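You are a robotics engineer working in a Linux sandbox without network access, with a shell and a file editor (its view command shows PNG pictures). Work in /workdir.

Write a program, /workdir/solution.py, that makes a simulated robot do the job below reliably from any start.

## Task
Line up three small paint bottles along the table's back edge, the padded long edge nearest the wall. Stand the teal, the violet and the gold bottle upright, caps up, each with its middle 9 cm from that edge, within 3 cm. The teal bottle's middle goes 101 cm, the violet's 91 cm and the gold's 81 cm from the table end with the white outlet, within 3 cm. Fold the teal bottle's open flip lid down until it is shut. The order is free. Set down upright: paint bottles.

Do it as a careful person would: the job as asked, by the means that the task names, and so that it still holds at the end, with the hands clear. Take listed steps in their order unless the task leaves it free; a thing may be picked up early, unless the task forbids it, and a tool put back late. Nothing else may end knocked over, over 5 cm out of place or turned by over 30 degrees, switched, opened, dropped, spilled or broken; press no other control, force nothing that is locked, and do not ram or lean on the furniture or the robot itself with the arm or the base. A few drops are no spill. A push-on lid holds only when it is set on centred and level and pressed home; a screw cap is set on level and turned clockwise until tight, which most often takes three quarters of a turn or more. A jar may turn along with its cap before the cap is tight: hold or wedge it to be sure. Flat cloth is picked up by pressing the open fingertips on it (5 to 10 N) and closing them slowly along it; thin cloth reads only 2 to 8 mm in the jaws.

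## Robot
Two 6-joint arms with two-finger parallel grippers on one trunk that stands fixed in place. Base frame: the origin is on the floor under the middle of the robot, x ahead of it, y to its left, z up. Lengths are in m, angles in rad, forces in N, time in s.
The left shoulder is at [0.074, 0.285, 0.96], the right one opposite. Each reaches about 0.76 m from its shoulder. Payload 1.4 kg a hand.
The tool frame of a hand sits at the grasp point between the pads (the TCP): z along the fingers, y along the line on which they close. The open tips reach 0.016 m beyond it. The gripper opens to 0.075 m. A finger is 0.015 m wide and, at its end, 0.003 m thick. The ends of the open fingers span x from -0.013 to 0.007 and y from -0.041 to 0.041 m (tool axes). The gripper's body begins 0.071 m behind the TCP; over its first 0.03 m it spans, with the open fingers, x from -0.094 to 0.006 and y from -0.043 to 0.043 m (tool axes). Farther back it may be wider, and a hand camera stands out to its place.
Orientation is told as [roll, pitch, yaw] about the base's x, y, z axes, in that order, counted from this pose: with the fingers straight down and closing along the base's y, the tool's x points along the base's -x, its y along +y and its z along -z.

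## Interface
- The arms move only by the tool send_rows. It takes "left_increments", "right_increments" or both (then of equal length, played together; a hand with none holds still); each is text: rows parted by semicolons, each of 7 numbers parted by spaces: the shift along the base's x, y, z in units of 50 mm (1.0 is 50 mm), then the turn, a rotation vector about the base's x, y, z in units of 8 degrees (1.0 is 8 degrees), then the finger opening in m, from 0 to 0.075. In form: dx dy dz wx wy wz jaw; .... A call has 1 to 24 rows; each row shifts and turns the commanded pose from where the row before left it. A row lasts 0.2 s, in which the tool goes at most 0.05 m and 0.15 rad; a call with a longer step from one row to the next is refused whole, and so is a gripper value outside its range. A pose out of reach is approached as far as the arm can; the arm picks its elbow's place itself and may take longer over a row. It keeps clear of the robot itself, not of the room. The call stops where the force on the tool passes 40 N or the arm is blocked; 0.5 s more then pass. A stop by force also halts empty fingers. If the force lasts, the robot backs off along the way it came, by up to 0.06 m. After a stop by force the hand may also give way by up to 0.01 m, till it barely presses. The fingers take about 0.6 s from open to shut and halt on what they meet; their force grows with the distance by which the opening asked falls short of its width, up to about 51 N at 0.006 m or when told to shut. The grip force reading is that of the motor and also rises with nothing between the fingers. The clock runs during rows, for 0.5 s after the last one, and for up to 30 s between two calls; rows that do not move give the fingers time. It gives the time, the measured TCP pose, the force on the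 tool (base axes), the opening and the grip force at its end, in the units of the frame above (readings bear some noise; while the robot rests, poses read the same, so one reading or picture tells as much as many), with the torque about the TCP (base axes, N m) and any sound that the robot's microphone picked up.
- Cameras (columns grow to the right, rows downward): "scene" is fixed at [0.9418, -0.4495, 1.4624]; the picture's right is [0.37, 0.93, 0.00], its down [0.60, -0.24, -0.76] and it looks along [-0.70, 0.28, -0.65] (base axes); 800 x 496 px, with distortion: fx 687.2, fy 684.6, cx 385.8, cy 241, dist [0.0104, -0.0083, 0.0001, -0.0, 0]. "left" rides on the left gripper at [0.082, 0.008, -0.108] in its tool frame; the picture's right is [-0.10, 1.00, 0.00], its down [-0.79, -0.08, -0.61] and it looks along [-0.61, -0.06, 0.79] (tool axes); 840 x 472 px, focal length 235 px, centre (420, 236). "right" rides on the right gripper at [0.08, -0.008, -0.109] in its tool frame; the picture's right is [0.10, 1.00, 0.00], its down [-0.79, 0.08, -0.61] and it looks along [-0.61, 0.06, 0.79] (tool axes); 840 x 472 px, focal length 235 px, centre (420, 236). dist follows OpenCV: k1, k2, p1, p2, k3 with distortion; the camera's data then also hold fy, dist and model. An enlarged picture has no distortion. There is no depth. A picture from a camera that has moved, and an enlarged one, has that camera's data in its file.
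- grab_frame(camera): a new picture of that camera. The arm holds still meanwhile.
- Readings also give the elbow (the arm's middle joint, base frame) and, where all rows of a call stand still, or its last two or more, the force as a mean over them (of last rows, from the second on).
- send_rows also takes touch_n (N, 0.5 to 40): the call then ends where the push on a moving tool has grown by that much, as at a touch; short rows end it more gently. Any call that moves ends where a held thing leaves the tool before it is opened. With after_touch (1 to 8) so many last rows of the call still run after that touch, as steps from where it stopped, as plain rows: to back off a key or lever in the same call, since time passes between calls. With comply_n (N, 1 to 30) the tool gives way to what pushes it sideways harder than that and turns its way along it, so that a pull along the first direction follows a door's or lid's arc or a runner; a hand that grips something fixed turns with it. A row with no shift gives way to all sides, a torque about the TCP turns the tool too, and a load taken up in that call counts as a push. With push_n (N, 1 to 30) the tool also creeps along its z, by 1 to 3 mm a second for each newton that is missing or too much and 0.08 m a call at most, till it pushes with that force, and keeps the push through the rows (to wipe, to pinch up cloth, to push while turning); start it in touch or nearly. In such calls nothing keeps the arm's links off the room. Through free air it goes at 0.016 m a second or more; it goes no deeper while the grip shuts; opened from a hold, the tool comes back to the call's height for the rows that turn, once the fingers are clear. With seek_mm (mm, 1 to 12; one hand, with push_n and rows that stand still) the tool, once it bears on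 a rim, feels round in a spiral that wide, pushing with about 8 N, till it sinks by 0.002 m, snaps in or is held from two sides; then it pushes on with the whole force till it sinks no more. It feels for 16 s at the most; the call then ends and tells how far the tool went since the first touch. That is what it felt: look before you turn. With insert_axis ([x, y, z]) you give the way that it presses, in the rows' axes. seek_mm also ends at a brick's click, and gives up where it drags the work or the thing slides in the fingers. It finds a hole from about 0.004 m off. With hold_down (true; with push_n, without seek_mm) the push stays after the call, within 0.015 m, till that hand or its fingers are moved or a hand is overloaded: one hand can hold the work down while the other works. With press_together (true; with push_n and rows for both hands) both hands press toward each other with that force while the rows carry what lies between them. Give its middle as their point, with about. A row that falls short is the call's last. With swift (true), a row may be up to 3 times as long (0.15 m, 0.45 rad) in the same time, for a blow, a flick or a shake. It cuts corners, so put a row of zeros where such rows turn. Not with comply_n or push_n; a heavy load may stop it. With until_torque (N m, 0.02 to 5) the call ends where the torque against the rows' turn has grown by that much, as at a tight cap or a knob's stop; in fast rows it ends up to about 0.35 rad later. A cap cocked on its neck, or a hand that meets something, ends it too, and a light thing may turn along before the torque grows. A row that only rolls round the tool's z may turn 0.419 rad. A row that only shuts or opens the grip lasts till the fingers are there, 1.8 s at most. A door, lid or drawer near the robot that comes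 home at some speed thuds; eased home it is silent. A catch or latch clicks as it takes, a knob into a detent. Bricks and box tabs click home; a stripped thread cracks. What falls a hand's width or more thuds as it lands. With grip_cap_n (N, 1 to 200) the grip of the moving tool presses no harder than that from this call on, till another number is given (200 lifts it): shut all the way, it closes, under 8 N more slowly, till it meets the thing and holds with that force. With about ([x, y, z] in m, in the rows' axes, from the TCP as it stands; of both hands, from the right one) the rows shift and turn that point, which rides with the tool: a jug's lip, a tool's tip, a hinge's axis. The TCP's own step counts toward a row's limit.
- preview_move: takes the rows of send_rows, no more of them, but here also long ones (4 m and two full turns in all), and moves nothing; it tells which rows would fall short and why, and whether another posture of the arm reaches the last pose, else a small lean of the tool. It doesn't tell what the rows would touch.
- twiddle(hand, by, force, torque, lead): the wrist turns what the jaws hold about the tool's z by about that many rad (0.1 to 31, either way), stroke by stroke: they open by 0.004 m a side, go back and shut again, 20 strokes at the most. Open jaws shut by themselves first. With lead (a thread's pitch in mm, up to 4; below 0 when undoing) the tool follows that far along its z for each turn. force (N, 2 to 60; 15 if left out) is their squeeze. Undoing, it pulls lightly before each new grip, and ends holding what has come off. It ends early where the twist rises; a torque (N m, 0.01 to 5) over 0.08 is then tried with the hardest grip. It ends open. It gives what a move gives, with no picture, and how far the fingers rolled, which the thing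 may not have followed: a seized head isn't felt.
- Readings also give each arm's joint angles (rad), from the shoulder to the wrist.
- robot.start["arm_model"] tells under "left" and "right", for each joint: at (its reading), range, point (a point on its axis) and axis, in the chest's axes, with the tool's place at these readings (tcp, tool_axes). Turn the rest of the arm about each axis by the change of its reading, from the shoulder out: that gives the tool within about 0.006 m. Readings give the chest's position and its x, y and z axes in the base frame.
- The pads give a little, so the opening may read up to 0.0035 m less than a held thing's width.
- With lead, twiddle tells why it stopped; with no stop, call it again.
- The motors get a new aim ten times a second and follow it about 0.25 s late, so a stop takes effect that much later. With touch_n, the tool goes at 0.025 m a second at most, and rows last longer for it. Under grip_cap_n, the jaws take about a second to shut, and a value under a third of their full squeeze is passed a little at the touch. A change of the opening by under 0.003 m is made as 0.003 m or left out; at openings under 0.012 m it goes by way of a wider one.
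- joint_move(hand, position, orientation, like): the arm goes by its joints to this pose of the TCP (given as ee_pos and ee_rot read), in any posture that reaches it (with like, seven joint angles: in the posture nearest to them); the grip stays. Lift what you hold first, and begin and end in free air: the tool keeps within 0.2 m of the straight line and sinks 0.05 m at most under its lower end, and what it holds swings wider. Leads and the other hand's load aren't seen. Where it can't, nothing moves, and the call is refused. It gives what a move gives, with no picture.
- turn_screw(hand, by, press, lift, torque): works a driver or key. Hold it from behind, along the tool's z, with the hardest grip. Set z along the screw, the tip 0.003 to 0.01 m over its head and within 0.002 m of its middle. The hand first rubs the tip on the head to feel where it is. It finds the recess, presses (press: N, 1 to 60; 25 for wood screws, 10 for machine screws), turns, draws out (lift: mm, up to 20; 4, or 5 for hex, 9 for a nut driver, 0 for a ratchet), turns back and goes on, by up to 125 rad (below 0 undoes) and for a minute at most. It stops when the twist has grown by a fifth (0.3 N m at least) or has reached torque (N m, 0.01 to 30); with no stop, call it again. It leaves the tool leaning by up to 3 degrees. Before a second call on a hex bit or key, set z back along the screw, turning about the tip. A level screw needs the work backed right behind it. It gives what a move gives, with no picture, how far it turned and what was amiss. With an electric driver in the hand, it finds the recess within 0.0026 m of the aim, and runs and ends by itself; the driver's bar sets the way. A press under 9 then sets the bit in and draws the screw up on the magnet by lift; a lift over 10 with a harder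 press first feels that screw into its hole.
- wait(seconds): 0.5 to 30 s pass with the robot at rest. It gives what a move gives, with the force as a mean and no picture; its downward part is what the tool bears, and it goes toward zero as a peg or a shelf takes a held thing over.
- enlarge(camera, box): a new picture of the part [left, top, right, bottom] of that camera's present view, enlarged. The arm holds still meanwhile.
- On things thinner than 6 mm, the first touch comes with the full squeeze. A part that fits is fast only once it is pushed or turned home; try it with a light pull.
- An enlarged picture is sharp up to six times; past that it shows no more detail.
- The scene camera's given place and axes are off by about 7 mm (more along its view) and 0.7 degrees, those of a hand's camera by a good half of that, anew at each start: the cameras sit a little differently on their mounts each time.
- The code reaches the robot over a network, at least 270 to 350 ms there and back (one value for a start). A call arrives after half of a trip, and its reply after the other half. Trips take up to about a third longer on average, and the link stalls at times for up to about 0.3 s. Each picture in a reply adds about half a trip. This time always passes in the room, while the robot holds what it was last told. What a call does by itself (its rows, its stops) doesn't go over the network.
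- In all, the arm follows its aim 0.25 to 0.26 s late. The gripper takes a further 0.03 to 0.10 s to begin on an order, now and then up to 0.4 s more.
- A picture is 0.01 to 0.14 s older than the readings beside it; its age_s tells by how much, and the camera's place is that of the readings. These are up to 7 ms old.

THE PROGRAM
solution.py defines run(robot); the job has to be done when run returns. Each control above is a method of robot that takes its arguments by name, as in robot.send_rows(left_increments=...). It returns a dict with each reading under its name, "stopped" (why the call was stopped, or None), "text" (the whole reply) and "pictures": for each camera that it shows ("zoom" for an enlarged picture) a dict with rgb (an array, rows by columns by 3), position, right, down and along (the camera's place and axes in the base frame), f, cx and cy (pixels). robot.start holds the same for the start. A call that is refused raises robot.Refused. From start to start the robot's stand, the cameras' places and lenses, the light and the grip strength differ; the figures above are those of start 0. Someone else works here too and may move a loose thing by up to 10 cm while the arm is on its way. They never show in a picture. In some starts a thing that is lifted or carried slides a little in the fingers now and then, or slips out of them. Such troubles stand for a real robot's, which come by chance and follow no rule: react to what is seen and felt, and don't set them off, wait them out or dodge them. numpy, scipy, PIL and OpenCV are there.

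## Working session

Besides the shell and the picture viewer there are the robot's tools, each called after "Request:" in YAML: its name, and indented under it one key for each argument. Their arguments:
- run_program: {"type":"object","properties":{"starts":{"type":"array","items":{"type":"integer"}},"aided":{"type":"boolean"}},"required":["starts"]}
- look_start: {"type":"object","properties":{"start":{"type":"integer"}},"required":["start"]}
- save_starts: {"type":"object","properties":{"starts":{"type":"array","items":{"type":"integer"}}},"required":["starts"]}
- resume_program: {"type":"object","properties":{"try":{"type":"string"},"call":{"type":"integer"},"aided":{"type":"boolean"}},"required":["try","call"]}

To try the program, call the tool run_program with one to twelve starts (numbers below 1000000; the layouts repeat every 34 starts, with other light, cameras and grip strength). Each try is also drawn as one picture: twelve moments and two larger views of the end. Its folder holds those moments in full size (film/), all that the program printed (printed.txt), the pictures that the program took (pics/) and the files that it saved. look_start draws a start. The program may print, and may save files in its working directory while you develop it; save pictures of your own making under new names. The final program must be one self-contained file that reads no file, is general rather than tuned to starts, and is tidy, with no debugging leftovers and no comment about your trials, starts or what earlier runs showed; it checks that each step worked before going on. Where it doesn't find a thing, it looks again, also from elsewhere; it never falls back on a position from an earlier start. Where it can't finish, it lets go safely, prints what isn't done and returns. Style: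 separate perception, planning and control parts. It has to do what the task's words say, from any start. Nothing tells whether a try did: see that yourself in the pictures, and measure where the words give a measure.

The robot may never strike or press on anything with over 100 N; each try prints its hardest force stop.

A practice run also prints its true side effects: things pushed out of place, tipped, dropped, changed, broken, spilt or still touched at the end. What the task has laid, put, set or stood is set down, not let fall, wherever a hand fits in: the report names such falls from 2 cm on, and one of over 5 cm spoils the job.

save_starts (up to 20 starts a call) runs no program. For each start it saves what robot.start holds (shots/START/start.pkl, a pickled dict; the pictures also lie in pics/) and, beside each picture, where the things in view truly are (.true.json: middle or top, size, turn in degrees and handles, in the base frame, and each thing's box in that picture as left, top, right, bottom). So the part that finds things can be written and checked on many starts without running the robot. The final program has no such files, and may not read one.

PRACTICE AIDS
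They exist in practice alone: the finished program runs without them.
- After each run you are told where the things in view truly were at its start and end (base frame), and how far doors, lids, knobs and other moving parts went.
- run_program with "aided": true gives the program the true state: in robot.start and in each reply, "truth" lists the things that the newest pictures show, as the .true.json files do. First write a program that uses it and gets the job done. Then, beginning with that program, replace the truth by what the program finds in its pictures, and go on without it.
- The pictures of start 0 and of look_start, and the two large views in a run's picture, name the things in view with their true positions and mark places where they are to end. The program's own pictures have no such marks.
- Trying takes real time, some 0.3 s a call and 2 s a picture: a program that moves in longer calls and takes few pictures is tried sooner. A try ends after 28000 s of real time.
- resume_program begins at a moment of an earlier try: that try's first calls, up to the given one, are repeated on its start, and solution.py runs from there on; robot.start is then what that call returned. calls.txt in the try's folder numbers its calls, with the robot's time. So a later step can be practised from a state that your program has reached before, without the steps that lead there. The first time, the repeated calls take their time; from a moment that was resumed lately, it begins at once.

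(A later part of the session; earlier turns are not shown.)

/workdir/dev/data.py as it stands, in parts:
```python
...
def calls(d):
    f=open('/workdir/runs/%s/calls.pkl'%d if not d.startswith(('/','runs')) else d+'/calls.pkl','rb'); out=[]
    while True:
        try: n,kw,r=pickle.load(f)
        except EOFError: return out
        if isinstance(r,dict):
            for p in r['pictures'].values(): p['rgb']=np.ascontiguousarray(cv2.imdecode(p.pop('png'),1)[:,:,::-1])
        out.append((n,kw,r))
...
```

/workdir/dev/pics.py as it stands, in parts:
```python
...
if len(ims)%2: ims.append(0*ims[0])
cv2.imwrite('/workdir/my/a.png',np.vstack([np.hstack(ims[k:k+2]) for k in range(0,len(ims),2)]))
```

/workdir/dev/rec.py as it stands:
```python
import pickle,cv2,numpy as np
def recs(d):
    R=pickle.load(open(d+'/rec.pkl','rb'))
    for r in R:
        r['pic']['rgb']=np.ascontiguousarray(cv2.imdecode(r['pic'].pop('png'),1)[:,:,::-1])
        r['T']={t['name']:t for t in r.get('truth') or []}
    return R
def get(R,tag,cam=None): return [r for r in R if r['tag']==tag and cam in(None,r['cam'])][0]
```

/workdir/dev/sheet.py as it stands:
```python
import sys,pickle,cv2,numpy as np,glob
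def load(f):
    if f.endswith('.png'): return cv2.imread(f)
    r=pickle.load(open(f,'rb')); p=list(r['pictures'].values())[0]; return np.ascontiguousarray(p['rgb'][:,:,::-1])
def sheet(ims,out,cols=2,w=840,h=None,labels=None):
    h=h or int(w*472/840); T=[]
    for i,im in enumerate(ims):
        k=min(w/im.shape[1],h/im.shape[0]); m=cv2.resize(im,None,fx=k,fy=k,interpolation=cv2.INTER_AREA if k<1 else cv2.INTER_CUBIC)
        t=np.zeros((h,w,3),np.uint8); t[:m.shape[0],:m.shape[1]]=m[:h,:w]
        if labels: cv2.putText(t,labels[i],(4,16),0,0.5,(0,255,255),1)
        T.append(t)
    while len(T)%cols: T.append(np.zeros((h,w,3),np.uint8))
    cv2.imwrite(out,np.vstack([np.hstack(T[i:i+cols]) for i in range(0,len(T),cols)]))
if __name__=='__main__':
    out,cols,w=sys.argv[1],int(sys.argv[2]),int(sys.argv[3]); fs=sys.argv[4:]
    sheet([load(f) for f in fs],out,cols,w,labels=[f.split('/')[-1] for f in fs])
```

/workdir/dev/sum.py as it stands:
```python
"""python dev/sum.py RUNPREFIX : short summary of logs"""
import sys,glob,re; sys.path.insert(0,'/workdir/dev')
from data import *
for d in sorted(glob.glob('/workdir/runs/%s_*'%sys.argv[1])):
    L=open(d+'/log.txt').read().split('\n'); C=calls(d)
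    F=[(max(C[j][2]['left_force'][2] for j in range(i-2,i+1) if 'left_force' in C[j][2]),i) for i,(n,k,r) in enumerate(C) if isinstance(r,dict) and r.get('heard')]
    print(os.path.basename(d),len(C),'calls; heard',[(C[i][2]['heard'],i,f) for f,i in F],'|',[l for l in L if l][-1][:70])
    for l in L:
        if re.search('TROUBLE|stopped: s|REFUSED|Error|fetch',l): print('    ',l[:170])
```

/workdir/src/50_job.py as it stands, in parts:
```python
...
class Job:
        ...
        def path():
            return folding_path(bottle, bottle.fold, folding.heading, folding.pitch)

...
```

Request:
run_program:
  starts: [1,3,8,9,10,11]
  aided: true

```text
start 1: the program ran to its end; ended at 314 s after 155 calls; force stops 0; side effects: none; picture: runs/019_start1/film.png
truly, at the start (base frame, m): teal paint bottle middle [0.547, -0.161, 0.779], turned 92.0 degrees; padded table back top [0.385, 0.0, 0.762], turned 90.0 degrees; teal bottle lid middle [0.482, -0.163, 0.765], turned to 87.5 degrees (shut 0.0, open 150.0); violet paint bottle middle [0.558, -0.057, 0.778], turned 94.0 degrees; gold paint bottle middle [0.555, 0.145, 0.778], turned 92.0 degrees; teal bottle cap middle [0.503, -0.162, 0.78], turned 92.0 degrees; berry bottle lid middle [0.45, 0.3, 0.863], turned to -0.0 degrees (shut 0.0, open 150.0); berry bottle cap middle [0.45, 0.3, 0.853], turned 90.0 degrees; gold bottle lid middle [0.501, 0.143, 0.778], turned to 0.0 degrees (shut 0.0, open 150.0); violet bottle lid middle [0.505, -0.061, 0.778], turned to 0.0 degrees (shut 0.0, open 150.0); gold bottle cap middle [0.511, 0.143, 0.778], turned 92.0 degrees; berry paint bottle middle [0.45, 0.3, 0.81], turned 90.0 degrees; violet bottle cap middle [0.515, -0.06, 0.778],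 turned 94.0 degrees; copper jar cap middle [0.55, -0.33, 0.856], turned 90.0 degrees; copper paint jar middle [0.55, -0.33, 0.811], turned 90.0 degrees; clean stir stick middle [0.393, 0.427, 0.839], turned 21.0 degrees
truly, at the end (base frame, m): teal paint bottle middle [0.405, -0.09, 0.81], turned -6.0 degrees; padded table back top [0.385, 0.0, 0.762], turned 90.0 degrees; teal bottle lid middle [0.405, -0.09, 0.863], turned to -0.0 degrees (shut 0.0, open 150.0); violet paint bottle middle [0.404, 0.003, 0.81], turned 156.0 degrees; gold paint bottle middle [0.409, 0.103, 0.81], turned -72.0 degrees; berry bottle lid middle [0.45, 0.3, 0.863], turned to -0.0 degrees (shut 0.0, open 150.0); gold bottle lid middle [0.409, 0.103, 0.863], turned to -0.0 degrees (shut 0.0, open 150.0); berry bottle cap middle [0.45, 0.3, 0.853], turned 90.0 degrees; gold bottle cap middle [0.409, 0.103, 0.853], turned -72.0 degrees; teal bottle cap middle [0.405, -0.09, 0.853], turned -6.0 degrees; clean stir stick middle [0.393, 0.427, 0.839], turned 21.0 degrees; clean stir stick middle [0.361, 0.454, 0.839], turned -99.0 degrees; berry paint bottle middle [0.45, 0.3, 0.81], turned 90.0 degrees; clean stir stick middle [0.401, 0.469, 0.839], turned 138.0 degrees; violet bottle lid middle [0.404, 0.003, 0.863], turned to -0.0 degrees (shut 0.0, open 150.0); violet bottle cap middle [0.404, 0.003, 0.853], turned 156.0 degrees
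truly, parts that move: teal bottle lid turns from 0 (shut) to 150 (open) degrees: 87.5 at the start, -0 to 87.5 on the way, -0 at the end; berry bottle lid turns from 0 (shut) to 150 (open) degrees: -0 at the start, -0 to -0 on the way, -0 at the end; gold bottle lid turns from 0 (shut) to 150 (open) degrees: 0 at the start, 0 to 0 on the way, -0 at the end; violet bottle lid turns from 0 (shut) to 150 (open) degrees: 0 at the start, 0 to 0 on the way, -0 at the end; spray trigger turns from 0 (shut) to 20 (open) degrees: -0 at the start, -0 to -0 on the way, -0 at the end; medium pump slides from 0 (shut) to 18 (open) mm: -0 at the start, -0 to -0 on the way, -0 at the end

start 3: the program ran to its end; ended at 265 s after 134 calls; force stops 0; side effects: none; picture: runs/019_start3/film.png
truly, at the start (base frame, m): teal paint bottle middle [0.497, -0.211, 0.779], turned 92.0 degrees; padded table back top [0.335, -0.05, 0.762], turned 90.0 degrees; teal bottle lid middle [0.432, -0.213, 0.765], turned to 87.5 degrees (shut 0.0, open 150.0); violet paint bottle middle [0.508, -0.107, 0.778], turned 94.0 degrees; gold paint bottle middle [0.505, 0.095, 0.778], turned 92.0 degrees; copper jar cap middle [0.5, -0.38, 0.856], turned 90.0 degrees; teal bottle cap middle [0.453, -0.212, 0.78], turned 92.0 degrees; copper paint jar middle [0.5, -0.38, 0.811], turned 90.0 degrees; gold bottle lid middle [0.451, 0.093, 0.778], turned to 0.0 degrees (shut 0.0, open 150.0); violet bottle lid middle [0.455, -0.111, 0.778], turned to 0.0 degrees (shut 0.0, open 150.0); gold bottle cap middle [0.461, 0.093, 0.778], turned 92.0 degrees; violet bottle cap middle [0.465, -0.11, 0.778], turned 94.0 degrees; berry bottle lid middle [0.4, 0.25, 0.863], turned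 to -0.0 degrees (shut 0.0, open 150.0); berry bottle cap middle [0.4, 0.25, 0.853], turned 90.0 degrees; berry paint bottle middle [0.4, 0.25, 0.81], turned 90.0 degrees; teal stir stick middle [0.627, -0.224, 0.831], turned -4.0 degrees
truly, at the end (base frame, m): teal paint bottle middle [0.354, -0.145, 0.81], turned -6.0 degrees; padded table back top [0.335, -0.05, 0.762], turned 90.0 degrees; teal bottle lid middle [0.354, -0.145, 0.863], turned to -0.0 degrees (shut 0.0, open 150.0); violet paint bottle middle [0.353, -0.054, 0.81], turned 157.0 degrees; gold paint bottle middle [0.356, 0.055, 0.81], turned -63.0 degrees; teal bottle cap middle [0.354, -0.145, 0.853], turned -6.0 degrees; berry bottle lid middle [0.4, 0.25, 0.863], turned to -0.0 degrees (shut 0.0, open 150.0); berry bottle cap middle [0.4, 0.25, 0.853], turned 90.0 degrees; clean stir stick middle [0.343, 0.377, 0.839], turned 21.0 degrees; clean stir stick middle [0.311, 0.404, 0.839], turned -99.0 degrees; violet bottle lid middle [0.353, -0.054, 0.863], turned to -0.0 degrees (shut 0.0, open 150.0); berry paint bottle middle [0.4, 0.25, 0.81], turned 90.0 degrees; violet bottle cap middle [0.353, -0.054, 0.853], turned 157.0 degrees; clean stir stick middle [0.351, 0.419, 0.839], turned 138.0 degrees; gold bottle lid middle [0.356, 0.055, 0.863], turned to -0.0 degrees (shut 0.0, open 150.0); gold bottle cap middle [0.356, 0.055, 0.853], turned -63.0 degrees
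truly, parts that move: teal bottle lid turns from 0 (shut) to 150 (open) degrees: 87.5 at the start, -0 to 87.5 on the way, -0 at the end; gold bottle lid turns from 0 (shut) to 150 (open) degrees: 0 at the start, 0 to 0 on the way, -0 at the end; violet bottle lid turns from 0 (shut) to 150 (open) degrees: 0 at the start, 0 to 0 on the way, -0 at the end; berry bottle lid turns from 0 (shut) to 150 (open) degrees: -0 at the start, -0 to -0 on the way, -0 at the end; medium pump slides from 0 (shut) to 18 (open) mm: -0 at the start, -0 to -0 on the way, -0 at the end

start 8: the program ran to its end; ended at 572 s after 290 calls; force stops 0; side effects: none; picture: runs/019_start8/film.png
truly, at the start (base frame, m): teal paint bottle middle [0.497, -0.16, 0.779], turned 92.0 degrees; padded table back top [0.335, 0.0, 0.762], turned 90.0 degrees; teal bottle lid middle [0.432, -0.163, 0.765], turned to 87.5 degrees (shut 0.0, open 150.0); violet paint bottle middle [0.508, -0.057, 0.778], turned 94.0 degrees; gold paint bottle middle [0.504, 0.145, 0.778], turned 92.0 degrees; teal bottle cap middle [0.453, -0.162, 0.78], turned 92.0 degrees; copper jar cap middle [0.5, -0.33, 0.856], turned 90.0 degrees; copper paint jar middle [0.5, -0.33, 0.811], turned 90.0 degrees; violet bottle lid middle [0.455, -0.061, 0.778], turned to 0.0 degrees (shut 0.0, open 150.0); violet bottle cap middle [0.465, -0.06, 0.778], turned 94.0 degrees; gold bottle lid middle [0.451, 0.143, 0.778], turned to 0.0 degrees (shut 0.0, open 150.0); berry bottle lid middle [0.4, 0.3, 0.863], turned to -0.0 degrees (shut 0.0, open 150.0); gold bottle cap middle [0.461, 0.144, 0.778], turned 92.0 degrees; berry bottle cap middle [0.4, 0.3, 0.853], turned 90.0 degrees; water spray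 bottle middle [0.345, -0.532, 0.874], turned 90.0 degrees; berry paint bottle middle [0.4, 0.3, 0.81], turned 90.0 degrees
truly, at the end (base frame, m): teal paint bottle middle [0.35, -0.093, 0.81], turned -5.0 degrees; padded table back top [0.335, 0.0, 0.762], turned 90.0 degrees; teal bottle lid middle [0.35, -0.093, 0.863], turned to -0.0 degrees (shut 0.0, open 150.0); violet paint bottle middle [0.353, -0.002, 0.81], turned 155.0 degrees; gold paint bottle middle [0.356, 0.104, 0.81], turned -65.0 degrees; berry bottle lid middle [0.4, 0.3, 0.863], turned to -0.0 degrees (shut 0.0, open 150.0); berry bottle cap middle [0.4, 0.3, 0.853], turned 90.0 degrees; gold bottle lid middle [0.356, 0.104, 0.863], turned to -0.0 degrees (shut 0.0, open 150.0); teal bottle cap middle [0.35, -0.093, 0.853], turned -5.0 degrees; gold bottle cap middle [0.356, 0.104, 0.853], turned -65.0 degrees; berry paint bottle middle [0.4, 0.3, 0.81], turned 90.0 degrees; clean stir stick middle [0.343, 0.427, 0.839], turned 21.0 degrees; clean stir stick middle [0.311, 0.454, 0.839], turned -99.0 degrees; violet bottle lid middle [0.353, -0.002, 0.863], turned to -0.0 degrees (shut 0.0, open 150.0); copper jar cap middle [0.5, -0.33, 0.856], turned 90.0 degrees; clean stir stick middle [0.351, 0.469, 0.839], turned 138.0 degrees
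truly, parts that move: teal bottle lid turns from 0 (shut) to 150 (open) degrees: 87.5 at the start, -0 to 87.5 on the way, -0 at the end; violet bottle lid turns from 0 (shut) to 150 (open) degrees: 0 at the start, 0 to 0 on the way, -0 at the end; gold bottle lid turns from 0 (shut) to 150 (open) degrees: 0 at the start, 0 to 0 on the way, -0 at the end; berry bottle lid turns from 0 (shut) to 150 (open) degrees: -0 at the start, -0 to -0 on the way, -0 at the end; spray trigger turns from 0 (shut) to 20 (open) degrees: -0 at the start, -0 to -0 on the way, -0 at the end; medium pump slides from 0 (shut) to 18 (open) mm: -0 at the start, -0 to -0 on the way, -0 at the end

start 9: the program ran to its end; ended at 313 s after 154 calls; force stops 0; side effects: none; picture: runs/019_start9/film.png
truly, at the start (base frame, m): teal paint bottle middle [0.497, -0.211, 0.779], turned 92.0 degrees; padded table back top [0.335, -0.05, 0.762], turned 90.0 degrees; teal bottle lid middle [0.432, -0.213, 0.765], turned to 87.5 degrees (shut 0.0, open 150.0); violet paint bottle middle [0.508, -0.107, 0.778], turned 94.0 degrees; gold paint bottle middle [0.505, 0.095, 0.778], turned 92.0 degrees; teal bottle cap middle [0.453, -0.212, 0.78], turned 92.0 degrees; berry bottle lid middle [0.4, 0.25, 0.863], turned to -0.0 degrees (shut 0.0, open 150.0); berry bottle cap middle [0.4, 0.25, 0.853], turned 90.0 degrees; violet bottle lid middle [0.455, -0.111, 0.778], turned to 0.0 degrees (shut 0.0, open 150.0); violet bottle cap middle [0.465, -0.11, 0.778], turned 94.0 degrees; gold bottle lid middle [0.451, 0.093, 0.778], turned to 0.0 degrees (shut 0.0, open 150.0); copper jar cap middle [0.5, -0.38, 0.856], turned 90.0 degrees; gold bottle cap middle [0.461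, 0.093, 0.778], turned 92.0 degrees; berry paint bottle middle [0.4, 0.25, 0.81], turned 90.0 degrees; copper paint jar middle [0.5, -0.38, 0.811], turned 90.0 degrees; teal stir stick middle [0.627, -0.224, 0.831], turned -4.0 degrees
truly, at the end (base frame, m): teal paint bottle middle [0.353, -0.147, 0.81], turned -6.0 degrees; padded table back top [0.335, -0.05, 0.762], turned 90.0 degrees; teal bottle lid middle [0.353, -0.148, 0.863], turned to -0.0 degrees (shut 0.0, open 150.0); violet paint bottle middle [0.355, -0.049, 0.81], turned 147.0 degrees; gold paint bottle middle [0.357, 0.048, 0.81], turned 146.0 degrees; teal bottle cap middle [0.353, -0.147, 0.853], turned -6.0 degrees; berry bottle lid middle [0.4, 0.25, 0.863], turned to -0.0 degrees (shut 0.0, open 150.0); berry bottle cap middle [0.4, 0.25, 0.853], turned 90.0 degrees; clean stir stick middle [0.343, 0.377, 0.839], turned 21.0 degrees; clean stir stick middle [0.311, 0.404, 0.839], turned -99.0 degrees; violet bottle lid middle [0.355, -0.049, 0.863], turned to -0.0 degrees (shut 0.0, open 150.0); berry paint bottle middle [0.4, 0.25, 0.81], turned 90.0 degrees; violet bottle cap middle [0.355, -0.049, 0.853], turned 147.0 degrees; clean stir stick middle [0.351, 0.419, 0.839], turned 138.0 degrees; gold bottle lid middle [0.357, 0.048, 0.863], turned to -0.0 degrees (shut 0.0, open 150.0); gold bottle cap middle [0.357, 0.048, 0.853], turned 146.0 degrees
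truly, parts that move: teal bottle lid turns from 0 (shut) to 150 (open) degrees: 87.5 at the start, -0 to 87.5 on the way, -0 at the end; berry bottle lid turns from 0 (shut) to 150 (open) degrees: -0 at the start, -0 to -0 on the way, -0 at the end; violet bottle lid turns from 0 (shut) to 150 (open) degrees: 0 at the start, 0 to 0 on the way, -0 at the end; gold bottle lid turns from 0 (shut) to 150 (open) degrees: 0 at the start, 0 to 0 on the way, -0 at the end; medium pump slides from 0 (shut) to 18 (open) mm: -0 at the start, -0 to -0 on the way, -0 at the end

start 10: the program ran to its end; ended at 1207 s after 561 calls; force stops 0; side effects: none; picture: runs/019_start10/film.png
truly, at the start (base frame, m): teal paint bottle middle [0.547, -0.161, 0.779], turned 92.0 degrees; padded table back top [0.385, 0.0, 0.762], turned 90.0 degrees; teal bottle lid middle [0.482, -0.163, 0.765], turned to 87.5 degrees (shut 0.0, open 150.0); violet paint bottle middle [0.558, -0.057, 0.778], turned 94.0 degrees; gold paint bottle middle [0.555, 0.145, 0.778], turned 92.0 degrees; teal bottle cap middle [0.503, -0.162, 0.78], turned 92.0 degrees; violet bottle lid middle [0.505, -0.061, 0.778], turned to 0.0 degrees (shut 0.0, open 150.0); violet bottle cap middle [0.515, -0.06, 0.778], turned 94.0 degrees; copper jar cap middle [0.55, -0.33, 0.856], turned 90.0 degrees; copper paint jar middle [0.55, -0.33, 0.811], turned 90.0 degrees; berry bottle lid middle [0.45, 0.3, 0.863], turned to -0.0 degrees (shut 0.0, open 150.0); berry bottle cap middle [0.45, 0.3, 0.853], turned 90.0 degrees; gold bottle lid middle [0.501, 0.143, 0.778], turned to 0.0 degrees (shut 0.0, open 150.0); gold bottle cap middle [0.511, 0.143, 0.778], turned 92.0 degrees;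 teal stir stick middle [0.677, -0.174, 0.831], turned -4.0 degrees; violet stir stick middle [0.667, -0.075, 0.831], turned -19.0 degrees
truly, at the end (base frame, m): teal paint bottle middle [0.465, -0.216, 0.778], turned 54.0 degrees; padded table back top [0.385, 0.0, 0.762], turned 90.0 degrees; teal bottle lid middle [0.414, -0.182, 0.774], turned to 40.0 degrees (shut 0.0, open 150.0); violet paint bottle middle [0.401, 0.001, 0.81], turned 160.0 degrees; gold paint bottle middle [0.406, 0.097, 0.81], turned -175.0 degrees; berry bottle lid middle [0.45, 0.3, 0.863], turned to -0.0 degrees (shut 0.0, open 150.0); berry bottle cap middle [0.45, 0.3, 0.853], turned 90.0 degrees; gold bottle lid middle [0.406, 0.098, 0.863], turned to -0.0 degrees (shut 0.0, open 150.0); gold bottle cap middle [0.406, 0.097, 0.853], turned -175.0 degrees; clean stir stick middle [0.393, 0.427, 0.839], turned 21.0 degrees; clean stir stick middle [0.361, 0.454, 0.839], turned -99.0 degrees; berry paint bottle middle [0.45, 0.3, 0.81], turned 90.0 degrees; teal bottle cap middle [0.43, -0.191, 0.778], turned 54.0 degrees; clean stir stick middle [0.401, 0.469, 0.839], turned 138.0 degrees; violet bottle lid middle [0.402, 0.001, 0.863], turned to -0.0 degrees (shut 0.0, open 150.0); violet bottle cap middle [0.401, 0.001, 0.853], turned 160.0 degrees
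truly, parts that move: teal bottle lid turns from 0 (shut) to 150 (open) degrees: 87.5 at the start, 39.9 to 87.5 on the way, 40 at the end; violet bottle lid turns from 0 (shut) to 150 (open) degrees: 0 at the start, 0 to 0 on the way, -0 at the end; berry bottle lid turns from 0 (shut) to 150 (open) degrees: -0 at the start, -0 to -0 on the way, -0 at the end; gold bottle lid turns from 0 (shut) to 150 (open) degrees: 0 at the start, 0 to 0 on the way, -0 at the end; spray trigger turns from 0 (shut) to 20 (open) degrees: -0 at the start, -0 to -0 on the way, -0 at the end; medium pump slides from 0 (shut) to 18 (open) mm: -0 at the start, -0 to -0 on the way, -0 at the end

start 11: the program ran to its end; ended at 1418 s after 630 calls; force stops 0; side effects: none; picture: runs/019_start11/film.png
truly, at the start (base frame, m): teal paint bottle middle [0.497, -0.161, 0.779], turned 92.0 degrees; padded table back top [0.335, 0.0, 0.762], turned 90.0 degrees; teal bottle lid middle [0.432, -0.163, 0.765], turned to 87.5 degrees (shut 0.0, open 150.0); violet paint bottle middle [0.508, -0.057, 0.778], turned 94.0 degrees; gold paint bottle middle [0.505, 0.145, 0.778], turned 92.0 degrees; spray trigger middle [0.345, -0.564, 0.938], turned to -0.0 degrees (shut 0.0, open 20.0); water spray bottle middle [0.345, -0.533, 0.874], turned 90.0 degrees; gold bottle lid middle [0.451, 0.143, 0.778], turned to 0.0 degrees (shut 0.0, open 150.0); gold bottle cap middle [0.461, 0.143, 0.778], turned 92.0 degrees; berry bottle lid middle [0.4, 0.3, 0.863], turned to -0.0 degrees (shut 0.0, open 150.0); berry bottle cap middle [0.4, 0.3, 0.853], turned 90.0 degrees; violet bottle lid middle [0.455, -0.061, 0.778], turned to 0.0 degrees (shut 0.0, open 150.0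); berry paint bottle middle [0.4, 0.3, 0.81], turned 90.0 degrees; violet bottle cap middle [0.465, -0.06, 0.778], turned 94.0 degrees; sponge middle [0.365, -0.66, 0.778]; gold stir stick middle [0.619, 0.111, 0.831], turned 7.0 degrees
truly, at the end (base frame, m): teal paint bottle middle [0.413, -0.149, 0.778], turned -125.0 degrees; padded table back top [0.335, 0.0, 0.762], turned 90.0 degrees; teal bottle lid middle [0.365, -0.109, 0.779], turned to 44.1 degrees (shut 0.0, open 150.0); violet paint bottle middle [0.358, 0.004, 0.81], turned 26.0 degrees; gold paint bottle middle [0.359, 0.096, 0.81], turned -64.0 degrees; berry bottle lid middle [0.4, 0.3, 0.863], turned to -0.0 degrees (shut 0.0, open 150.0); berry bottle cap middle [0.4, 0.3, 0.853], turned 90.0 degrees; gold bottle lid middle [0.359, 0.096, 0.863], turned to -0.0 degrees (shut 0.0, open 150.0); gold bottle cap middle [0.359, 0.096, 0.853], turned -64.0 degrees; clean stir stick middle [0.343, 0.427, 0.839], turned 21.0 degrees; berry paint bottle middle [0.4, 0.3, 0.81], turned 90.0 degrees; clean stir stick middle [0.311, 0.454, 0.839], turned -99.0 degrees; teal bottle cap middle [0.378, -0.124, 0.778], turned -125.0 degrees; copper jar cap middle [0.5, -0.33, 0.856], turned 90.0 degrees; clean stir stick middle [0.351, 0.469, 0.839], turned 138.0 degrees; violet bottle lid middle [0.358, 0.004, 0.863], turned to -0.0 degrees (shut 0.0, open 150.0)
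truly, parts that move: teal bottle lid turns from 0 (shut) to 150 (open) degrees: 87.5 at the start, 44 to 87.5 on the way, 44.1 at the end; spray trigger turns from 0 (shut) to 20 (open) degrees: -0 at the start, -0 to -0 on the way, -0 at the end; gold bottle lid turns from 0 (shut) to 150 (open) degrees: 0 at the start, 0 to 0 on the way, -0 at the end; berry bottle lid turns from 0 (shut) to 150 (open) degrees: -0 at the start, -0 to -0 on the way, -0 at the end; violet bottle lid turns from 0 (shut) to 150 (open) degrees: 0 at the start, 0 to 0 on the way, -0 at the end; medium pump slides from 0 (shut) to 18 (open) mm: -0 at the start, -0 to -0 on the way, -0 at the end
```

```bash
cd /workdir; python dev/sum.py 019
```

```text
019_start1 156 calls; heard [('click', 142, 10.4)] | Done: the three bottles stand in line, and the lid is shut.
     #68-68 fetch(teal) -> <T 0.6 right teal [  0.541  -0.161   0.779   2.104 -40.   ] -> [  0.454  -0.132   0.779 -35.    -40.   ]>  [16.5s]
019_start10 562 calls; heard [] | Not done: the teal bottle doesn't stand in its place; the teal lid isn
     #69-69 fetch(teal) -> <T 0.7 right teal [  0.54   -0.162   0.781   2.639 -40.   ] -> [  0.453  -0.213   0.781 -35.    -40.   ]>  [12.3s]
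     #89-89 fetch(teal) -> <T 0.5 right teal [  0.454  -0.212   0.781 -33.935 -25.   ] -> [  0.453  -0.213   0.781 -35.    -25.   ]>  [12.7s]
     #115-115 fetch(teal) -> <T 0.5 right teal [  0.463  -0.208   0.781 -35.142 -25.   ] -> [  0.452  -0.213   0.781 -35.    -25.   ]>  [12.8s]
     #140-140 fetch(teal) -> <T 0.5 right teal [  0.457  -0.21    0.781 -36.032 -25.   ] -> [  0.452  -0.212   0.781 -35.    -25.   ]>  [10.3s]
     #165-165 fetch(teal) -> <T 0.5 right teal [  0.46   -0.211   0.781 -35.574 -25.   ] -> [  0.452  -0.212   0.781 -35.    -25.   ]>  [9.9s]
     #190-190 fetch(teal) -> <T 0.5 right teal [  0.46   -0.21    0.781 -35.46  -25.   ] -> [  0.452  -0.212   0.781 -35.    -25.   ]>  [9.1s]
     #215-215 fetch(teal) -> <T 0.5 right teal [  0.457  -0.212   0.781 -35.787 -25.   ] -> [  0.452  -0.212   0.781 -35.    -25.   ]>  [7.8s]
     #236-236 fetch(teal) -> <T 0.5 right teal [  0.457  -0.21    0.781 -35.555 -25.   ] -> [  0.452  -0.212   0.781 -35.    -25.   ]>  [9.5s]
     #258-258 fetch(teal) -> <T 0.5 right teal [  0.456  -0.213   0.781 -34.761 -25.   ] -> [  0.452  -0.212   0.781 -35.    -25.   ]>  [9.5s]
     #284-284 fetch(teal) -> <T 0.5 right teal [  0.46   -0.211   0.781 -35.494 -25.   ] -> [  0.452  -0.212   0.781 -35.    -25.   ]>  [9.3s]
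     #305-305 fetch(teal) -> <T 0.5 right teal [  0.458  -0.209   0.781 -35.589 -25.   ] -> [  0.452  -0.212   0.781 -35.    -25.   ]>  [8.5s]
     #330-330 fetch(teal) -> <T 0.5 right teal [  0.457  -0.212   0.781 -35.851 -25.   ] -> [  0.452  -0.212   0.781 -35.    -25.   ]>  [8.8s]
     #356-356 fetch(teal) -> <T 0.5 right teal [  0.459  -0.212   0.781 -35.831 -25.   ] -> [  0.452  -0.212   0.781 -35.    -25.   ]>  [9.7s]
     #381-381 fetch(teal) -> <T 0.5 right teal [  0.457  -0.211   0.781 -35.64  -25.   ] -> [  0.452  -0.212   0.781 -35.    -25.   ]>  [9.4s]
     #406-406 fetch(teal) -> <T 0.5 right teal [  0.459  -0.212   0.781 -35.156 -25.   ] -> [  0.452  -0.212   0.781 -35.    -25.   ]>  [9.6s]
     #432-432 fetch(teal) -> <T 0.5 right teal [  0.456  -0.214   0.781 -35.826 -25.   ] -> [  0.452  -0.212   0.781 -35.    -25.   ]>  [9.0s]
     #458-458 fetch(teal) -> <T 0.5 right teal [  0.461  -0.209   0.781 -35.489 -25.   ] -> [  0.452  -0.212   0.781 -35.    -25.   ]>  [10.6s]
     #484-484 fetch(teal) -> <T 0.5 right teal [  0.459  -0.211   0.781 -35.991 -25.   ] -> [  0.452  -0.212   0.781 -35.    -25.   ]>  [9.0s]
     #509-509 fetch(teal) -> <T 0.5 right teal [  0.458  -0.211   0.781 -35.449 -25.   ] -> [  0.452  -0.212   0.781 -35.    -25.   ]>  [10.8s]
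     #535-535 fetch(teal) -> <T 0.5 right teal [  0.457  -0.211   0.781 -36.248 -25.   ] -> [  0.452  -0.212   0.781 -35.    -25.   ]>  [9.1s]
019_start11 631 calls; heard [] | Not done: the teal bottle doesn't stand in its place; the teal lid isn
     #77-77 fetch(teal) -> <T 0.7 right teal [  0.493  -0.159   0.781   1.334 -40.   ] -> [  0.408  -0.174   0.781 -35.    -40.   ]>  [14.3s]
     #103-103 fetch(teal) -> <T 0.5 left teal [  0.411  -0.171   0.781 -34.225 -25.   ] -> [  0.408  -0.134   0.781 -35.    -25.   ]>  [15.1s]
     #127-127 fetch(teal) -> <T 0.5 left teal [  0.411  -0.132   0.78  -35.941 -25.   ] -> [  0.407  -0.134   0.78  -35.    -25.   ]>  [14.5s]
     #156-156 fetch(teal) -> <T 0.5 left teal [  0.411  -0.136   0.78  -37.017 -25.   ] -> [  0.406  -0.134   0.78  -35.    -25.   ]>  [11.3s]
     #180-180 fetch(teal) -> <T 0.5 left teal [  0.408  -0.132   0.779 -36.813 -25.   ] -> [  0.406  -0.134   0.779 -35.    -25.   ]>  [10.5s]
     #209-209 fetch(teal) -> <T 0.5 left teal [  0.411  -0.135   0.779 -36.358 -25.   ] -> [  0.406  -0.134   0.779 -35.    -25.   ]>  [8.9s]
     #232-232 fetch(teal) -> <T 0.5 left teal [  0.407  -0.129   0.779 -35.108 -25.   ] -> [  0.405  -0.134   0.779 -35.    -25.   ]>  [10.4s]
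     #260-260 fetch(teal) -> <T 0.5 left teal [  0.41   -0.135   0.779 -35.383 -25.   ] -> [  0.405  -0.133   0.779 -35.    -25.   ]>  [10.4s]
     #283-283 fetch(teal) -> <T 0.5 left teal [  0.407  -0.133   0.779 -36.19  -25.   ] -> [  0.405  -0.133   0.779 -35.    -25.   ]>  [9.0s]
     #313-313 fetch(teal) -> <T 0.5 left teal [  0.407  -0.138   0.779 -35.238 -25.   ] -> [  0.405  -0.133   0.779 -35.    -25.   ]>  [9.7s]
     #337-337 fetch(teal) -> <T 0.5 left teal [  0.407  -0.128   0.779 -36.295 -25.   ] -> [  0.405  -0.133   0.779 -35.    -25.   ]>  [10.7s]
     #365-365 fetch(teal) -> <T 0.5 left teal [  0.409  -0.136   0.779 -36.421 -25.   ] -> [  0.405  -0.133   0.779 -35.    -25.   ]>  [11.0s]
     #394-394 fetch(teal) -> <T 0.5 left teal [  0.408  -0.138   0.779 -35.106 -25.   ] -> [  0.405  -0.133   0.779 -35.    -25.   ]>  [10.0s]
     #423-423 fetch(teal) -> <T 0.5 left teal [  0.411  -0.134   0.779 -35.928 -25.   ] -> [  0.405  -0.133   0.779 -35.    -25.   ]>  [10.2s]
     #452-452 fetch(teal) -> <T 0.5 left teal [  0.411  -0.137   0.779 -35.544 -25.   ] -> [  0.405  -0.133   0.779 -35.    -25.   ]>  [10.3s]
     #481-481 fetch(teal) -> <T 0.5 left teal [  0.41   -0.137   0.779 -37.08  -25.   ] -> [  0.405  -0.133   0.779 -35.    -25.   ]>  [10.6s]
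     #511-511 fetch(teal) -> <T 0.5 left teal [  0.408  -0.14    0.779 -36.402 -25.   ] -> [  0.405  -0.133   0.779 -35.    -25.   ]>  [10.6s]
     #541-541 fetch(teal) -> <T 0.5 left teal [  0.411  -0.133   0.778 -36.268 -25.   ] -> [  0.405  -0.133   0.778 -35.    -25.   ]>  [11.6s]
     #571-571 fetch(teal) -> <T 0.5 left teal [  0.409  -0.14    0.778 -36.06  -25.   ] -> [  0.405  -0.133   0.778 -35.    -25.   ]>  [12.4s]
     #601-601 fetch(teal) -> <T 0.5 left teal [  0.41   -0.137   0.778 -35.41  -25.   ] -> [  0.404  -0.133   0.778 -35.    -25.   ]>  [11.5s]
019_start3 135 calls; heard [('click', 120, 5.2)] | Done: the three bottles stand in line, and the lid is shut.
019_start8 291 calls; heard [('click', 277, 7.2)] | Done: the three bottles stand in line, and the lid is shut.
     #73-73 fetch(teal) -> <T 0.5 right teal [  0.489  -0.161   0.781   1.935 -25.   ] -> [  0.403  -0.213   0.781 -35.    -25.   ]>  [13.6s]
019_start9 155 calls; heard [('click', 140, 8.4)] | Done: the three bottles stand in line, and the lid is shut.
     #65-65 fetch(teal) -> <T 2.2 right teal [  0.49   -0.21    0.78    2.389 -40.   ] -> [  0.404  -0.263   0.78  -35.    -40.   ]>  [11.6s]
```

```bash
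cd /workdir
grep -E "stand\(|fetch\(|shut_lid|sight_held|find_all" runs/019_start8/log.txt | grep -v '^#\([0-9]*\)-\1 stand(teal) -> <T 0\.' | sed -n '7,60p' | sed -E 's/<(gold|violet)[^>]*> ?//g; s/  +/ /g' | cut -c1-190
```

```text
#30-31 sight_held(left) -> [0.7s]
#45-45 find_all() -> <teal m[ 0.497 -0.161 0.778] a[-1. -0.03 0. ] L0.55 err[-0. -1. -1.] tilt89> [3.0s]
#45-45 stand(gold) -> <T 2.4 left gold [ 0.496 0.145 0.781 2.106 -40. ] -> [ 0.347 0.1 0.818 -155. 50. ]> [1.0s]
#53-54 sight_held(left) -> [0.4s]
#57-58 sight_held(left) -> [0.7s]
#73-73 find_all() -> <teal m[ 0.497 -0.161 0.778] a[-1. -0.03 0. ] L0.55 err[-0. -1. -1.] tilt89> [3.2s]
#73-73 stand(teal) -> <T 7.1 right teal [ 0.489 -0.161 0.781 1.935 -40. ] -> [ 0.35 -0.1 0.818 -85. 50. ]> [1.1s]
#73-73 stand(teal) -> <T 1.0 right teal [ 0.401 -0.098 0.781 0. -40. ] -> [ 0.35 -0.1 0.818 -75. 50. ]> [0.9s]
#73-73 stand(teal) -> <T 1.4 right teal [ 0.461 -0.058 0.781 0. -40. ] -> [ 0.35 -0.1 0.818 -75. 50. ]> [0.9s]
#73-73 stand(teal) -> <T 1.6 right teal [ 0.463 -0.023 0.781 35. -40. ] -> [ 0.35 -0.1 0.818 -85. 50. ]> [0.9s]
#73-73 fetch(teal) -> <T 0.5 right teal [ 0.489 -0.161 0.781 1.935 -25. ] -> [ 0.403 -0.213 0.781 -35. -25. ]> [13.6s]
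#81-82 sight_held(right) -> <teal m[ 0.496 -0.16 0.779] a[-1. -0.04 -0. ] L0.43 fold[ 0. -0.03 1. ] err[-1. 1. 0.] tilt89> [0.4s]
#84-85 sight_held(right) -> <teal m[ 0.413 -0.212 0.806] a[-0.82 0.57 -0.01] L0.50 fold[-0.03 -0.03 1. ] err[-1. 2. -1.] tilt90> [0.4s]
#99-99 find_all() -> <teal m[ 0.412 -0.219 0.778] a[-0.82 0.58 0. ] L0.56 err[0. 1. 0.] tilt90> [3.4s]
#99-99 stand(teal) -> <T 6.9 right teal [ 0.406 -0.215 0.781 -35.351 -40. ] -> [ 0.35 -0.1 0.818 -85. 50. ]> [1.2s]
#106-107 sight_held(right) -> <teal m[ 0.398 -0.206 0.781] a[-0.82 0.57 0. ] L0.27 err[-15. 13. 3.] tilt90> [0.4s]
#113-113 find_all() -> <teal m[ 0.413 -0.219 0.778] a[-0.82 0.58 0. ] L0.56 err[ 0. 0. -0.] tilt90> [3.5s]
#113-113 stand(teal) -> <T 6.9 right teal [ 0.407 -0.214 0.78 -35.38 -40. ] -> [ 0.35 -0.1 0.818 -85. 50. ]> [1.1s]
#121-122 sight_held(right) -> <teal m[ 0.398 -0.205 0.781] a[-0.82 0.57 -0. ] L0.27 err[-15. 13. 3.] tilt90> [0.4s]
#128-128 find_all() -> <teal m[ 0.415 -0.218 0.777] a[-0.82 0.58 0. ] L0.56 err[ 1. 0. -1.] tilt90> [3.1s]
#128-128 stand(teal) -> <T 6.9 right teal [ 0.408 -0.213 0.78 -35.221 -40. ] -> [ 0.35 -0.1 0.817 -85. 50. ]> [1.1s]
#137-138 sight_held(right) -> <teal m[ 0.398 -0.205 0.781] a[-0.82 0.57 -0. ] L0.26 err[-16. 13. 3.] tilt90> [0.4s]
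#144-144 find_all() -> <teal m[ 0.415 -0.218 0.777] a[-0.82 0.58 0. ] L0.56 err[ 1. -0. -1.] tilt90> [3.5s]
#144-144 stand(teal) -> <T 6.9 right teal [ 0.408 -0.214 0.78 -35.196 -40. ] -> [ 0.35 -0.1 0.817 -85. 50. ]> [1.1s]
#151-152 sight_held(right) -> <teal m[ 0.402 -0.207 0.78 ] a[-0.82 0.57 -0. ] L0.30 err[-12. 11. 2.] tilt90> [0.4s]
#158-158 find_all() -> <teal m[ 0.415 -0.219 0.777] a[-0.82 0.57 0. ] L0.57 err[ 1. 0. -1.] tilt90> [2.0s]
#158-158 stand(teal) -> <T 7.0 right teal [ 0.408 -0.214 0.779 -35.088 -40. ] -> [ 0.35 -0.1 0.817 -85. 50. ]> [0.8s]
#165-166 sight_held(right) -> <teal m[ 0.4 -0.208 0.78 ] a[-0.82 0.57 0. ] L0.27 err[-14. 11. 2.] tilt90> [0.3s]
#172-172 find_all() -> <teal m[ 0.414 -0.22 0.777] a[-0.82 0.57 0. ] L0.56 err[-0. 0. -1.] tilt90> [2.6s]
#172-172 stand(teal) -> <T 6.9 right teal [ 0.407 -0.215 0.779 -34.778 -40. ] -> [ 0.35 -0.099 0.817 -85. 50. ]> [0.9s]
#179-180 sight_held(right) -> <teal m[ 0.4 -0.209 0.781] a[-0.83 0.56 0. ] L0.28 err[-14. 11. 3.] tilt90> [0.3s]
#186-186 find_all() -> <teal m[ 0.414 -0.219 0.777] a[-0.82 0.57 0. ] L0.56 err[ 0. -0. -1.] tilt90> [2.6s]
#186-186 stand(teal) -> <T 6.9 right teal [ 0.408 -0.215 0.779 -34.712 -40. ] -> [ 0.35 -0.099 0.817 -85. 50. ]> [0.9s]
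#193-194 sight_held(right) -> <teal m[ 0.399 -0.209 0.781] a[-0.83 0.56 0. ] L0.27 err[-14. 12. 3.] tilt90> [0.3s]
#200-200 find_all() -> <teal m[ 0.414 -0.22 0.777] a[-0.82 0.57 0. ] L0.56 err[ 1. -0. -1.] tilt90> [2.6s]
#200-200 stand(teal) -> <T 6.9 right teal [ 0.408 -0.216 0.779 -34.776 -40. ] -> [ 0.35 -0.099 0.817 -85. 50. ]> [0.9s]
#208-209 sight_held(right) -> <teal m[ 0.401 -0.209 0.78 ] a[-0.83 0.56 -0. ] L0.29 err[-13. 10. 2.] tilt90> [0.3s]
#215-215 find_all() -> <teal m[ 0.414 -0.22 0.777] a[-0.82 0.57 0. ] L0.56 err[ 1. -0. -1.] tilt90> [2.6s]
#215-215 stand(teal) -> <T 6.9 right teal [ 0.407 -0.216 0.779 -34.49 -40. ] -> [ 0.35 -0.099 0.817 -85. 50. ]> [0.9s]
#223-224 sight_held(right) -> <teal m[ 0.4 -0.21 0.781] a[-0.83 0.56 0. ] L0.28 err[-13. 11. 3.] tilt90> [0.3s]
#230-230 find_all() -> <teal m[ 0.413 -0.221 0.777] a[-0.82 0.57 0. ] L0.56 err[-0. 0. -1.] tilt90> [2.4s]
#230-230 stand(teal) -> <T 6.9 right teal [ 0.406 -0.216 0.779 -34.939 -40. ] -> [ 0.35 -0.099 0.817 -85. 50. ]> [0.9s]
#237-238 sight_held(right) -> <teal m[ 0.408 -0.219 0.777] a[-0.83 0.56 0. ] L0.33 fold[-0.31 -0.46 0.83] err[-4. 3. -1.] tilt90> [0.3s]
#241-242 sight_held(right) -> <teal m[ 0.354 -0.096 0.837] a[-0.01 0.03 1. ] L0.36 err[1. 0. 3.] tilt2> [0.5s]
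#255-255 find_all() -> <teal m[ 0.353 -0.094 0.808] a[0. 0. 1.] L0.49 err[ 1. -0. -2.] tilt0> [2.4s]
#262-263 sight_held(right) -> <teal m[ 0.349 -0.089 0.819] a[0.01 0. 1. ] L0.22 err[-1. 4. 9.] tilt1> [0.4s]
#281-282 sight_held(right) -> <teal m[ 0.349 -0.09 0.816] a[0.01 0. 1. ] L0.32 err[-0. 3. 6.] tilt1> [0.3s]
#255-286 shut_lid(Folding(cost=np.float64(2.222848108747491), holder='right', hold=array([ 0.353, -0.094, 0.816, -85. , 50. ]), presser='left', heading=np.float64(-115.0), pitch=-70.0)) -> N
#290-290 find_all() -> <teal m[ 0.351 -0.093 0.809] a[0. 0. 1.] L0.53 err[ 1. -0. -1.] tilt0> [2.1s]
```

```bash
cd /workdir; cat src/24_table.py; cat /tmp/t1.py
```

```text
# =====================================================================================
# Perception: fingertips, table and clutter
# =====================================================================================

def fingertip_pixel(view, light, tip, base):
    """The pixel at which the finger ends that is expected from base to tip, dark against the light; None if unclear."""
    zoom, reach = 3, 45
    corner = np.int32(view.project(tip)) - reach
    patch = light[corner[1]:corner[1] + 2 * reach, corner[0]:corner[0] + 2 * reach]
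    dark = cv2.resize(patch, None, fx=zoom, fy=zoom, interpolation=cv2.INTER_CUBIC) < 0.5
    blobs, _ = ndimage.label(dark)
    column, row = np.int32((view.project(base) - corner) * zoom)
    rows, columns = np.nonzero((blobs == blobs[row, column]) & dark)
    if len(rows) < 1000 or np.ptp(columns[rows < rows.min() + 4 * zoom]) > 9 * zoom:
        return None
    end = rows < rows.min() + 1.5 * zoom
    pixel = corner + (np.array([columns[end].mean(), rows[end].mean()]) + 0.5) / zoom - 0.5
    return pixel if np.linalg.norm(pixel - view.project(tip)) < 25 else None


def table_border(view, height, inward, offsets, stretch):
    """Looks for the straight border between the bright top and the darker room.

    inward is the level direction across the border onto the top. The border is sought at the given
    offsets along it, and followed over the stretch (places along the other level axis).
    Returns its offset and the length over which it shows, or None.
    """
    along = np.abs(np.cross(UP, inward))
    grid = offsets[:, None, None] * inward + stretch[None, :, None] * along + height * UP
    light = np.log(view.sample(view.colours[..., 1].copy(), grid, 0.01))
    seen = view.sample(view.open_sight(), grid) > 0.99
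    spacing = offsets[1] - offsets[0]
    near, far = int(round(0.003 / spacing)), int(round(0.015 / spacing))

    def beside(steps):
        return light[np.clip(np.arange(len(light)) + steps, 0, len(light) - 1)]

    inside = np.minimum(beside(near), beside(far))
    outside = np.max([beside(-steps) for steps in (near, far, 3 * far, 5 * far)], axis=0)
    shows = ramp(inside - outside, 0.12, 0.3) * ramp(inside, np.log(0.55), np.log(0.7))
    shows *= np.roll(seen, far, axis=0) & np.roll(seen, -far, axis=0)
    shows[:far] = shows[-far:] = 0
    length = shows.sum(1) * abs(stretch[1] - stretch[0])
    if length.max() < 0.05:
        return None
    peaks = np.flatnonzero((length == ndimage.maximum_filter1d(length, 2 * far)) & (length > 0.6 * length.max()))
    band = slice(peaks[0] - near, peaks[0] + near + 1)
    steepness = np.maximum((np.exp(beside(1)) - np.exp(beside(-1)))[band] @ shows[peaks[0]], 0) ** 3
    return np.average(offsets[band], weights=steepness + 1e-12), length[peaks[0]]


def shows_outlet(view, corner, side):
    """Whether a plug, a small black lump with white all round it, sits near this corner of the table."""
    steps = np.arange(0.0, 0.2, 0.002)
    grid = corner + steps[:, None, None] * X - side * steps[None, :, None] * Y + 0.05 * UP
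    light = view.sample(np.where(view.open_sight() > 0, view.colours.max(2), np.float32(0.5)), grid, 0.5)
    black = ndimage.binary_opening(light < 0.35, np.ones((5, 5)))
    blobs, count = ndimage.label(black)
    for blob in (blobs == k for k in range(1, count + 1)):
        ring = ndimage.binary_dilation(blob, iterations=8) & ~ndimage.binary_dilation(blob, iterations=3)
        if 60 < blob.sum() < 900 and np.mean(light[ring] > 0.6) > 0.65:
            return True
    return False


def bare_table(view, height, edge):
    """1 where the picture shows the bare top: the smooth, pale parts that reach to its back edge."""
    value = view.colours.max(2)
    smooth = view.slopes[..., 0] + view.slopes[..., 2] < 0.022 ** 2
    smooth &= (value > 0.45) & (view.colours.min(2) > 0.6 * value) & (view.open_sight() > 0)
    blobs, count = ndimage.label(ndimage.binary_opening(smooth, np.ones((3, 3))))
    strip = np.stack(np.meshgrid(edge + np.array([0.02, 0.04, 0.08]), np.arange(-0.6, 0.6, 0.005), height), -1)
    pixels = np.int32(np.round(view.project(strip.reshape(-1, 3))))
    columns, rows = pixels[((pixels >= 0) & (pixels < view.size)).all(1)].T
    hits = np.bincount(blobs[rows, columns], minlength=count + 1)
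    bare = ndimage.binary_closing((hits[blobs] >= 10) & (blobs > 0), np.ones((5, 5)))
    return np.float32(ndimage.binary_dilation(bare))


class Clutter:
    """What may stand on the table: all the room through which no camera has seen the bare top."""

    CELL = 0.008
    LOWEST = 0.045      # lower things are not told from shadows

    def __init__(self, views, height, edge, bottles):
        self.corner = np.array([edge + 0.02, -0.7, height])
        cells = np.stack(np.meshgrid(*(np.arange(0.5, count) for count in (60, 175, 36)), indexing="ij"), -1)
        points = self.corner + self.CELL * cells
        filled = np.ones(points.shape[:3], bool)
        for view in views:
            filled &= view.sample(bare_table(view, height, edge), points) < 0.5
            for bottle in bottles:      # these are known better, and so is the room that they hide
                near = np.linalg.norm(points[..., :2] - bottle.middle[:2], axis=-1) < 0.085
                sight = bottle.balls[:, :3] - view.origin
                beside = (sight ** 2).sum(1) - (unit(points[near] - view.origin) @ sight.T) ** 2
                filled[near] &= beside.min(1) > 0.026 ** 2
        filled = np.logical_and.accumulate(filled, axis=2)
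        filled &= ndimage.binary_opening(filled[..., int(self.LOWEST / self.CELL)], np.ones((2, 2)))[..., None]
        self.distances = self.CELL * (ndimage.distance_transform_edt(~np.pad(filled, 20)) - 0.5)

    def distance(self, points):
        cells = (points - self.corner) / self.CELL + 19.5
        return ndimage.map_coordinates(self.distances, np.moveaxis(cells, -1, 0), order=1, cval=0.15)
import os; os.environ['OMP_NUM_THREADS']='1'
import sys,time; sys.path.insert(0,'/workdir/dev')
from data import *
S=src('50')
def job(d):
    out=[]; P=lambda *a: out.append(' '.join(str(x) for x in a))
    C=calls(d); st=C[0][2]
    class R: start=st
    J=S.Job(R); sv=J.survey; E=J.eyes; rd=J.hands['left'].readings; TT={}
    for n,kw,r in C: TT.update({t['name']:t for t in r.get('truth') or []})
    t=TT['padded table back']['top']; ex,ey=t[0]-.075,t[1]+.91
    def rep(tag): P(d,tag,'table %.1f edge %.1f end %.1f'%((sv['table']-.762)*1e3,(sv['edge']-ex)*1e3,(sv['end']-ey)*1e3),[((sv[c]-TT[c+' paint bottle']['centre'][:2])*1e3).round(0) for c in S.FROM_END])
    V=[E.look(c,picture=st['pictures'][c]) for c in ('left','right','scene')]
    P([E.note_edge(v) for v in V[:2]]); B=E.find_all(V,True); rep('start'); W={}
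    for i,(n,kw,r) in enumerate(C):
        if n=='send_rows': rd.update(r)
        if n!='grab_frame': continue
        c=kw['camera']; v=E.look(c,picture=r['pictures'][c]); W[i]=v
        ok=E.note_edge(v) if c!='scene' else None
        if i<=9: B=E.find_all([v],True); P('  ',i,c,ok,{k:round(b.likeness,2) for k,b in B.items()})
        if i==9:
            rep('look'); m0=[sv[h+' mount'] for h in S.HANDS]; E.note_fingertips(W[4]); E.note_fingertips(W[8]); P('mount',[((sv[h+' mount']-m)*1e3).round(1) for h,m in zip(S.HANDS,m0)],[round(sv.spread(h+' mount')*1e3,1) for h in S.HANDS]); rep('tips')
            B=E.find_all([W[4],W[8],W[9]],True)
            Cl=S.Clutter([sv.locate(W[k]) for k in(4,8,9)],sv['table'],sv['edge'],B.values())
        if i>11:
            f=E.find_end(v,1 if c=='left' else -1); P('  ',i,c,ok,f and (round((-f[0]-(ey if c=='left' else 1.82-ey))*1e3),f[1]))
            if f and f[1] and c=='left': sv.see_border(v,'end',-S.Y,f[0])
        if i==18: pass
    rep('end'); P([np.degrees(sv[h+' joints']).round(1) for h in S.HANDS])
    rd.update({k:x for k,x in C[7][2].items()}); J.side=1
    pickle.dump(dict(st=st,rd={k:x for k,x in rd.items() if k!='pictures'},state=sv.state,doubt=sv.doubt,corner=Cl.corner,dist=Cl.distances,B={k:b.__dict__ for k,b in B.items()}),open('/tmp/world_%s.pkl'%d,'wb'))
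    return '\n'.join(out)
from multiprocessing import Pool
with Pool(2) as P: print('\n'.join(P.map(job,['012_start0','012_start1','012_start5','012_start12'])))
```

```bash
cd /workdir; cat > dev/crops.py <<'E'
"""python dev/crops.py RUN x0 y0 x1 y1 zoom idx... -> my/a.png"""
import sys; sys.path.insert(0,'/workdir/dev')
from data import *
C=calls(sys.argv[1]); x0,y0,x1,y1=map(int,sys.argv[2:6]); z=float(sys.argv[6]); ims=[]
for i in map(int,sys.argv[7:]):
    p=list(C[i][2]['pictures'].values())[0]; im=cv2.resize(p['rgb'][y0:y1,x0:x1,::-1],None,fx=z,fy=z,interpolation=cv2.INTER_CUBIC)
    cv2.putText(im,str(i),(4,16),0,.55,(0,0,255),2); ims.append(im)
    print(i,[(t['name'],t.get('now'),t.get('axis')) for t in C[i][2].get('truth') or [] if t['name']=='teal bottle lid'])
n=max(1,1400//ims[0].shape[1])
while len(ims)%n and len(ims)>n: ims.append(0*ims[0])
cv2.imwrite('/workdir/my/a.png',np.vstack([np.hstack(ims[i:i+n]) for i in range(0,len(ims),n)]))
E
python dev/crops.py 019_start8 310 140 530 380 1.5 82 85 102 104 107 238 242 263
```

```text
82 [('teal bottle lid', 87.5, [0.04, -1.0, -0.01])]
85 [('teal bottle lid', 87.5, [-0.57, -0.82, -0.02])]Traceback (most recent call last):
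  File "/workdir/dev/crops.py", line 6, in <module>
    p=list(C[i][2]['pictures'].values())[0]; im=cv2.resize(p['rgb'][y0:y1,x0:x1,::-1],None,fx=z,fy=z,interpolation=cv2.INTER_CUBIC)
      ~~~~~~~~~~~~~~~~~~~~~~~~~~~~~~~~~~^^^
IndexError: list index out of range
```

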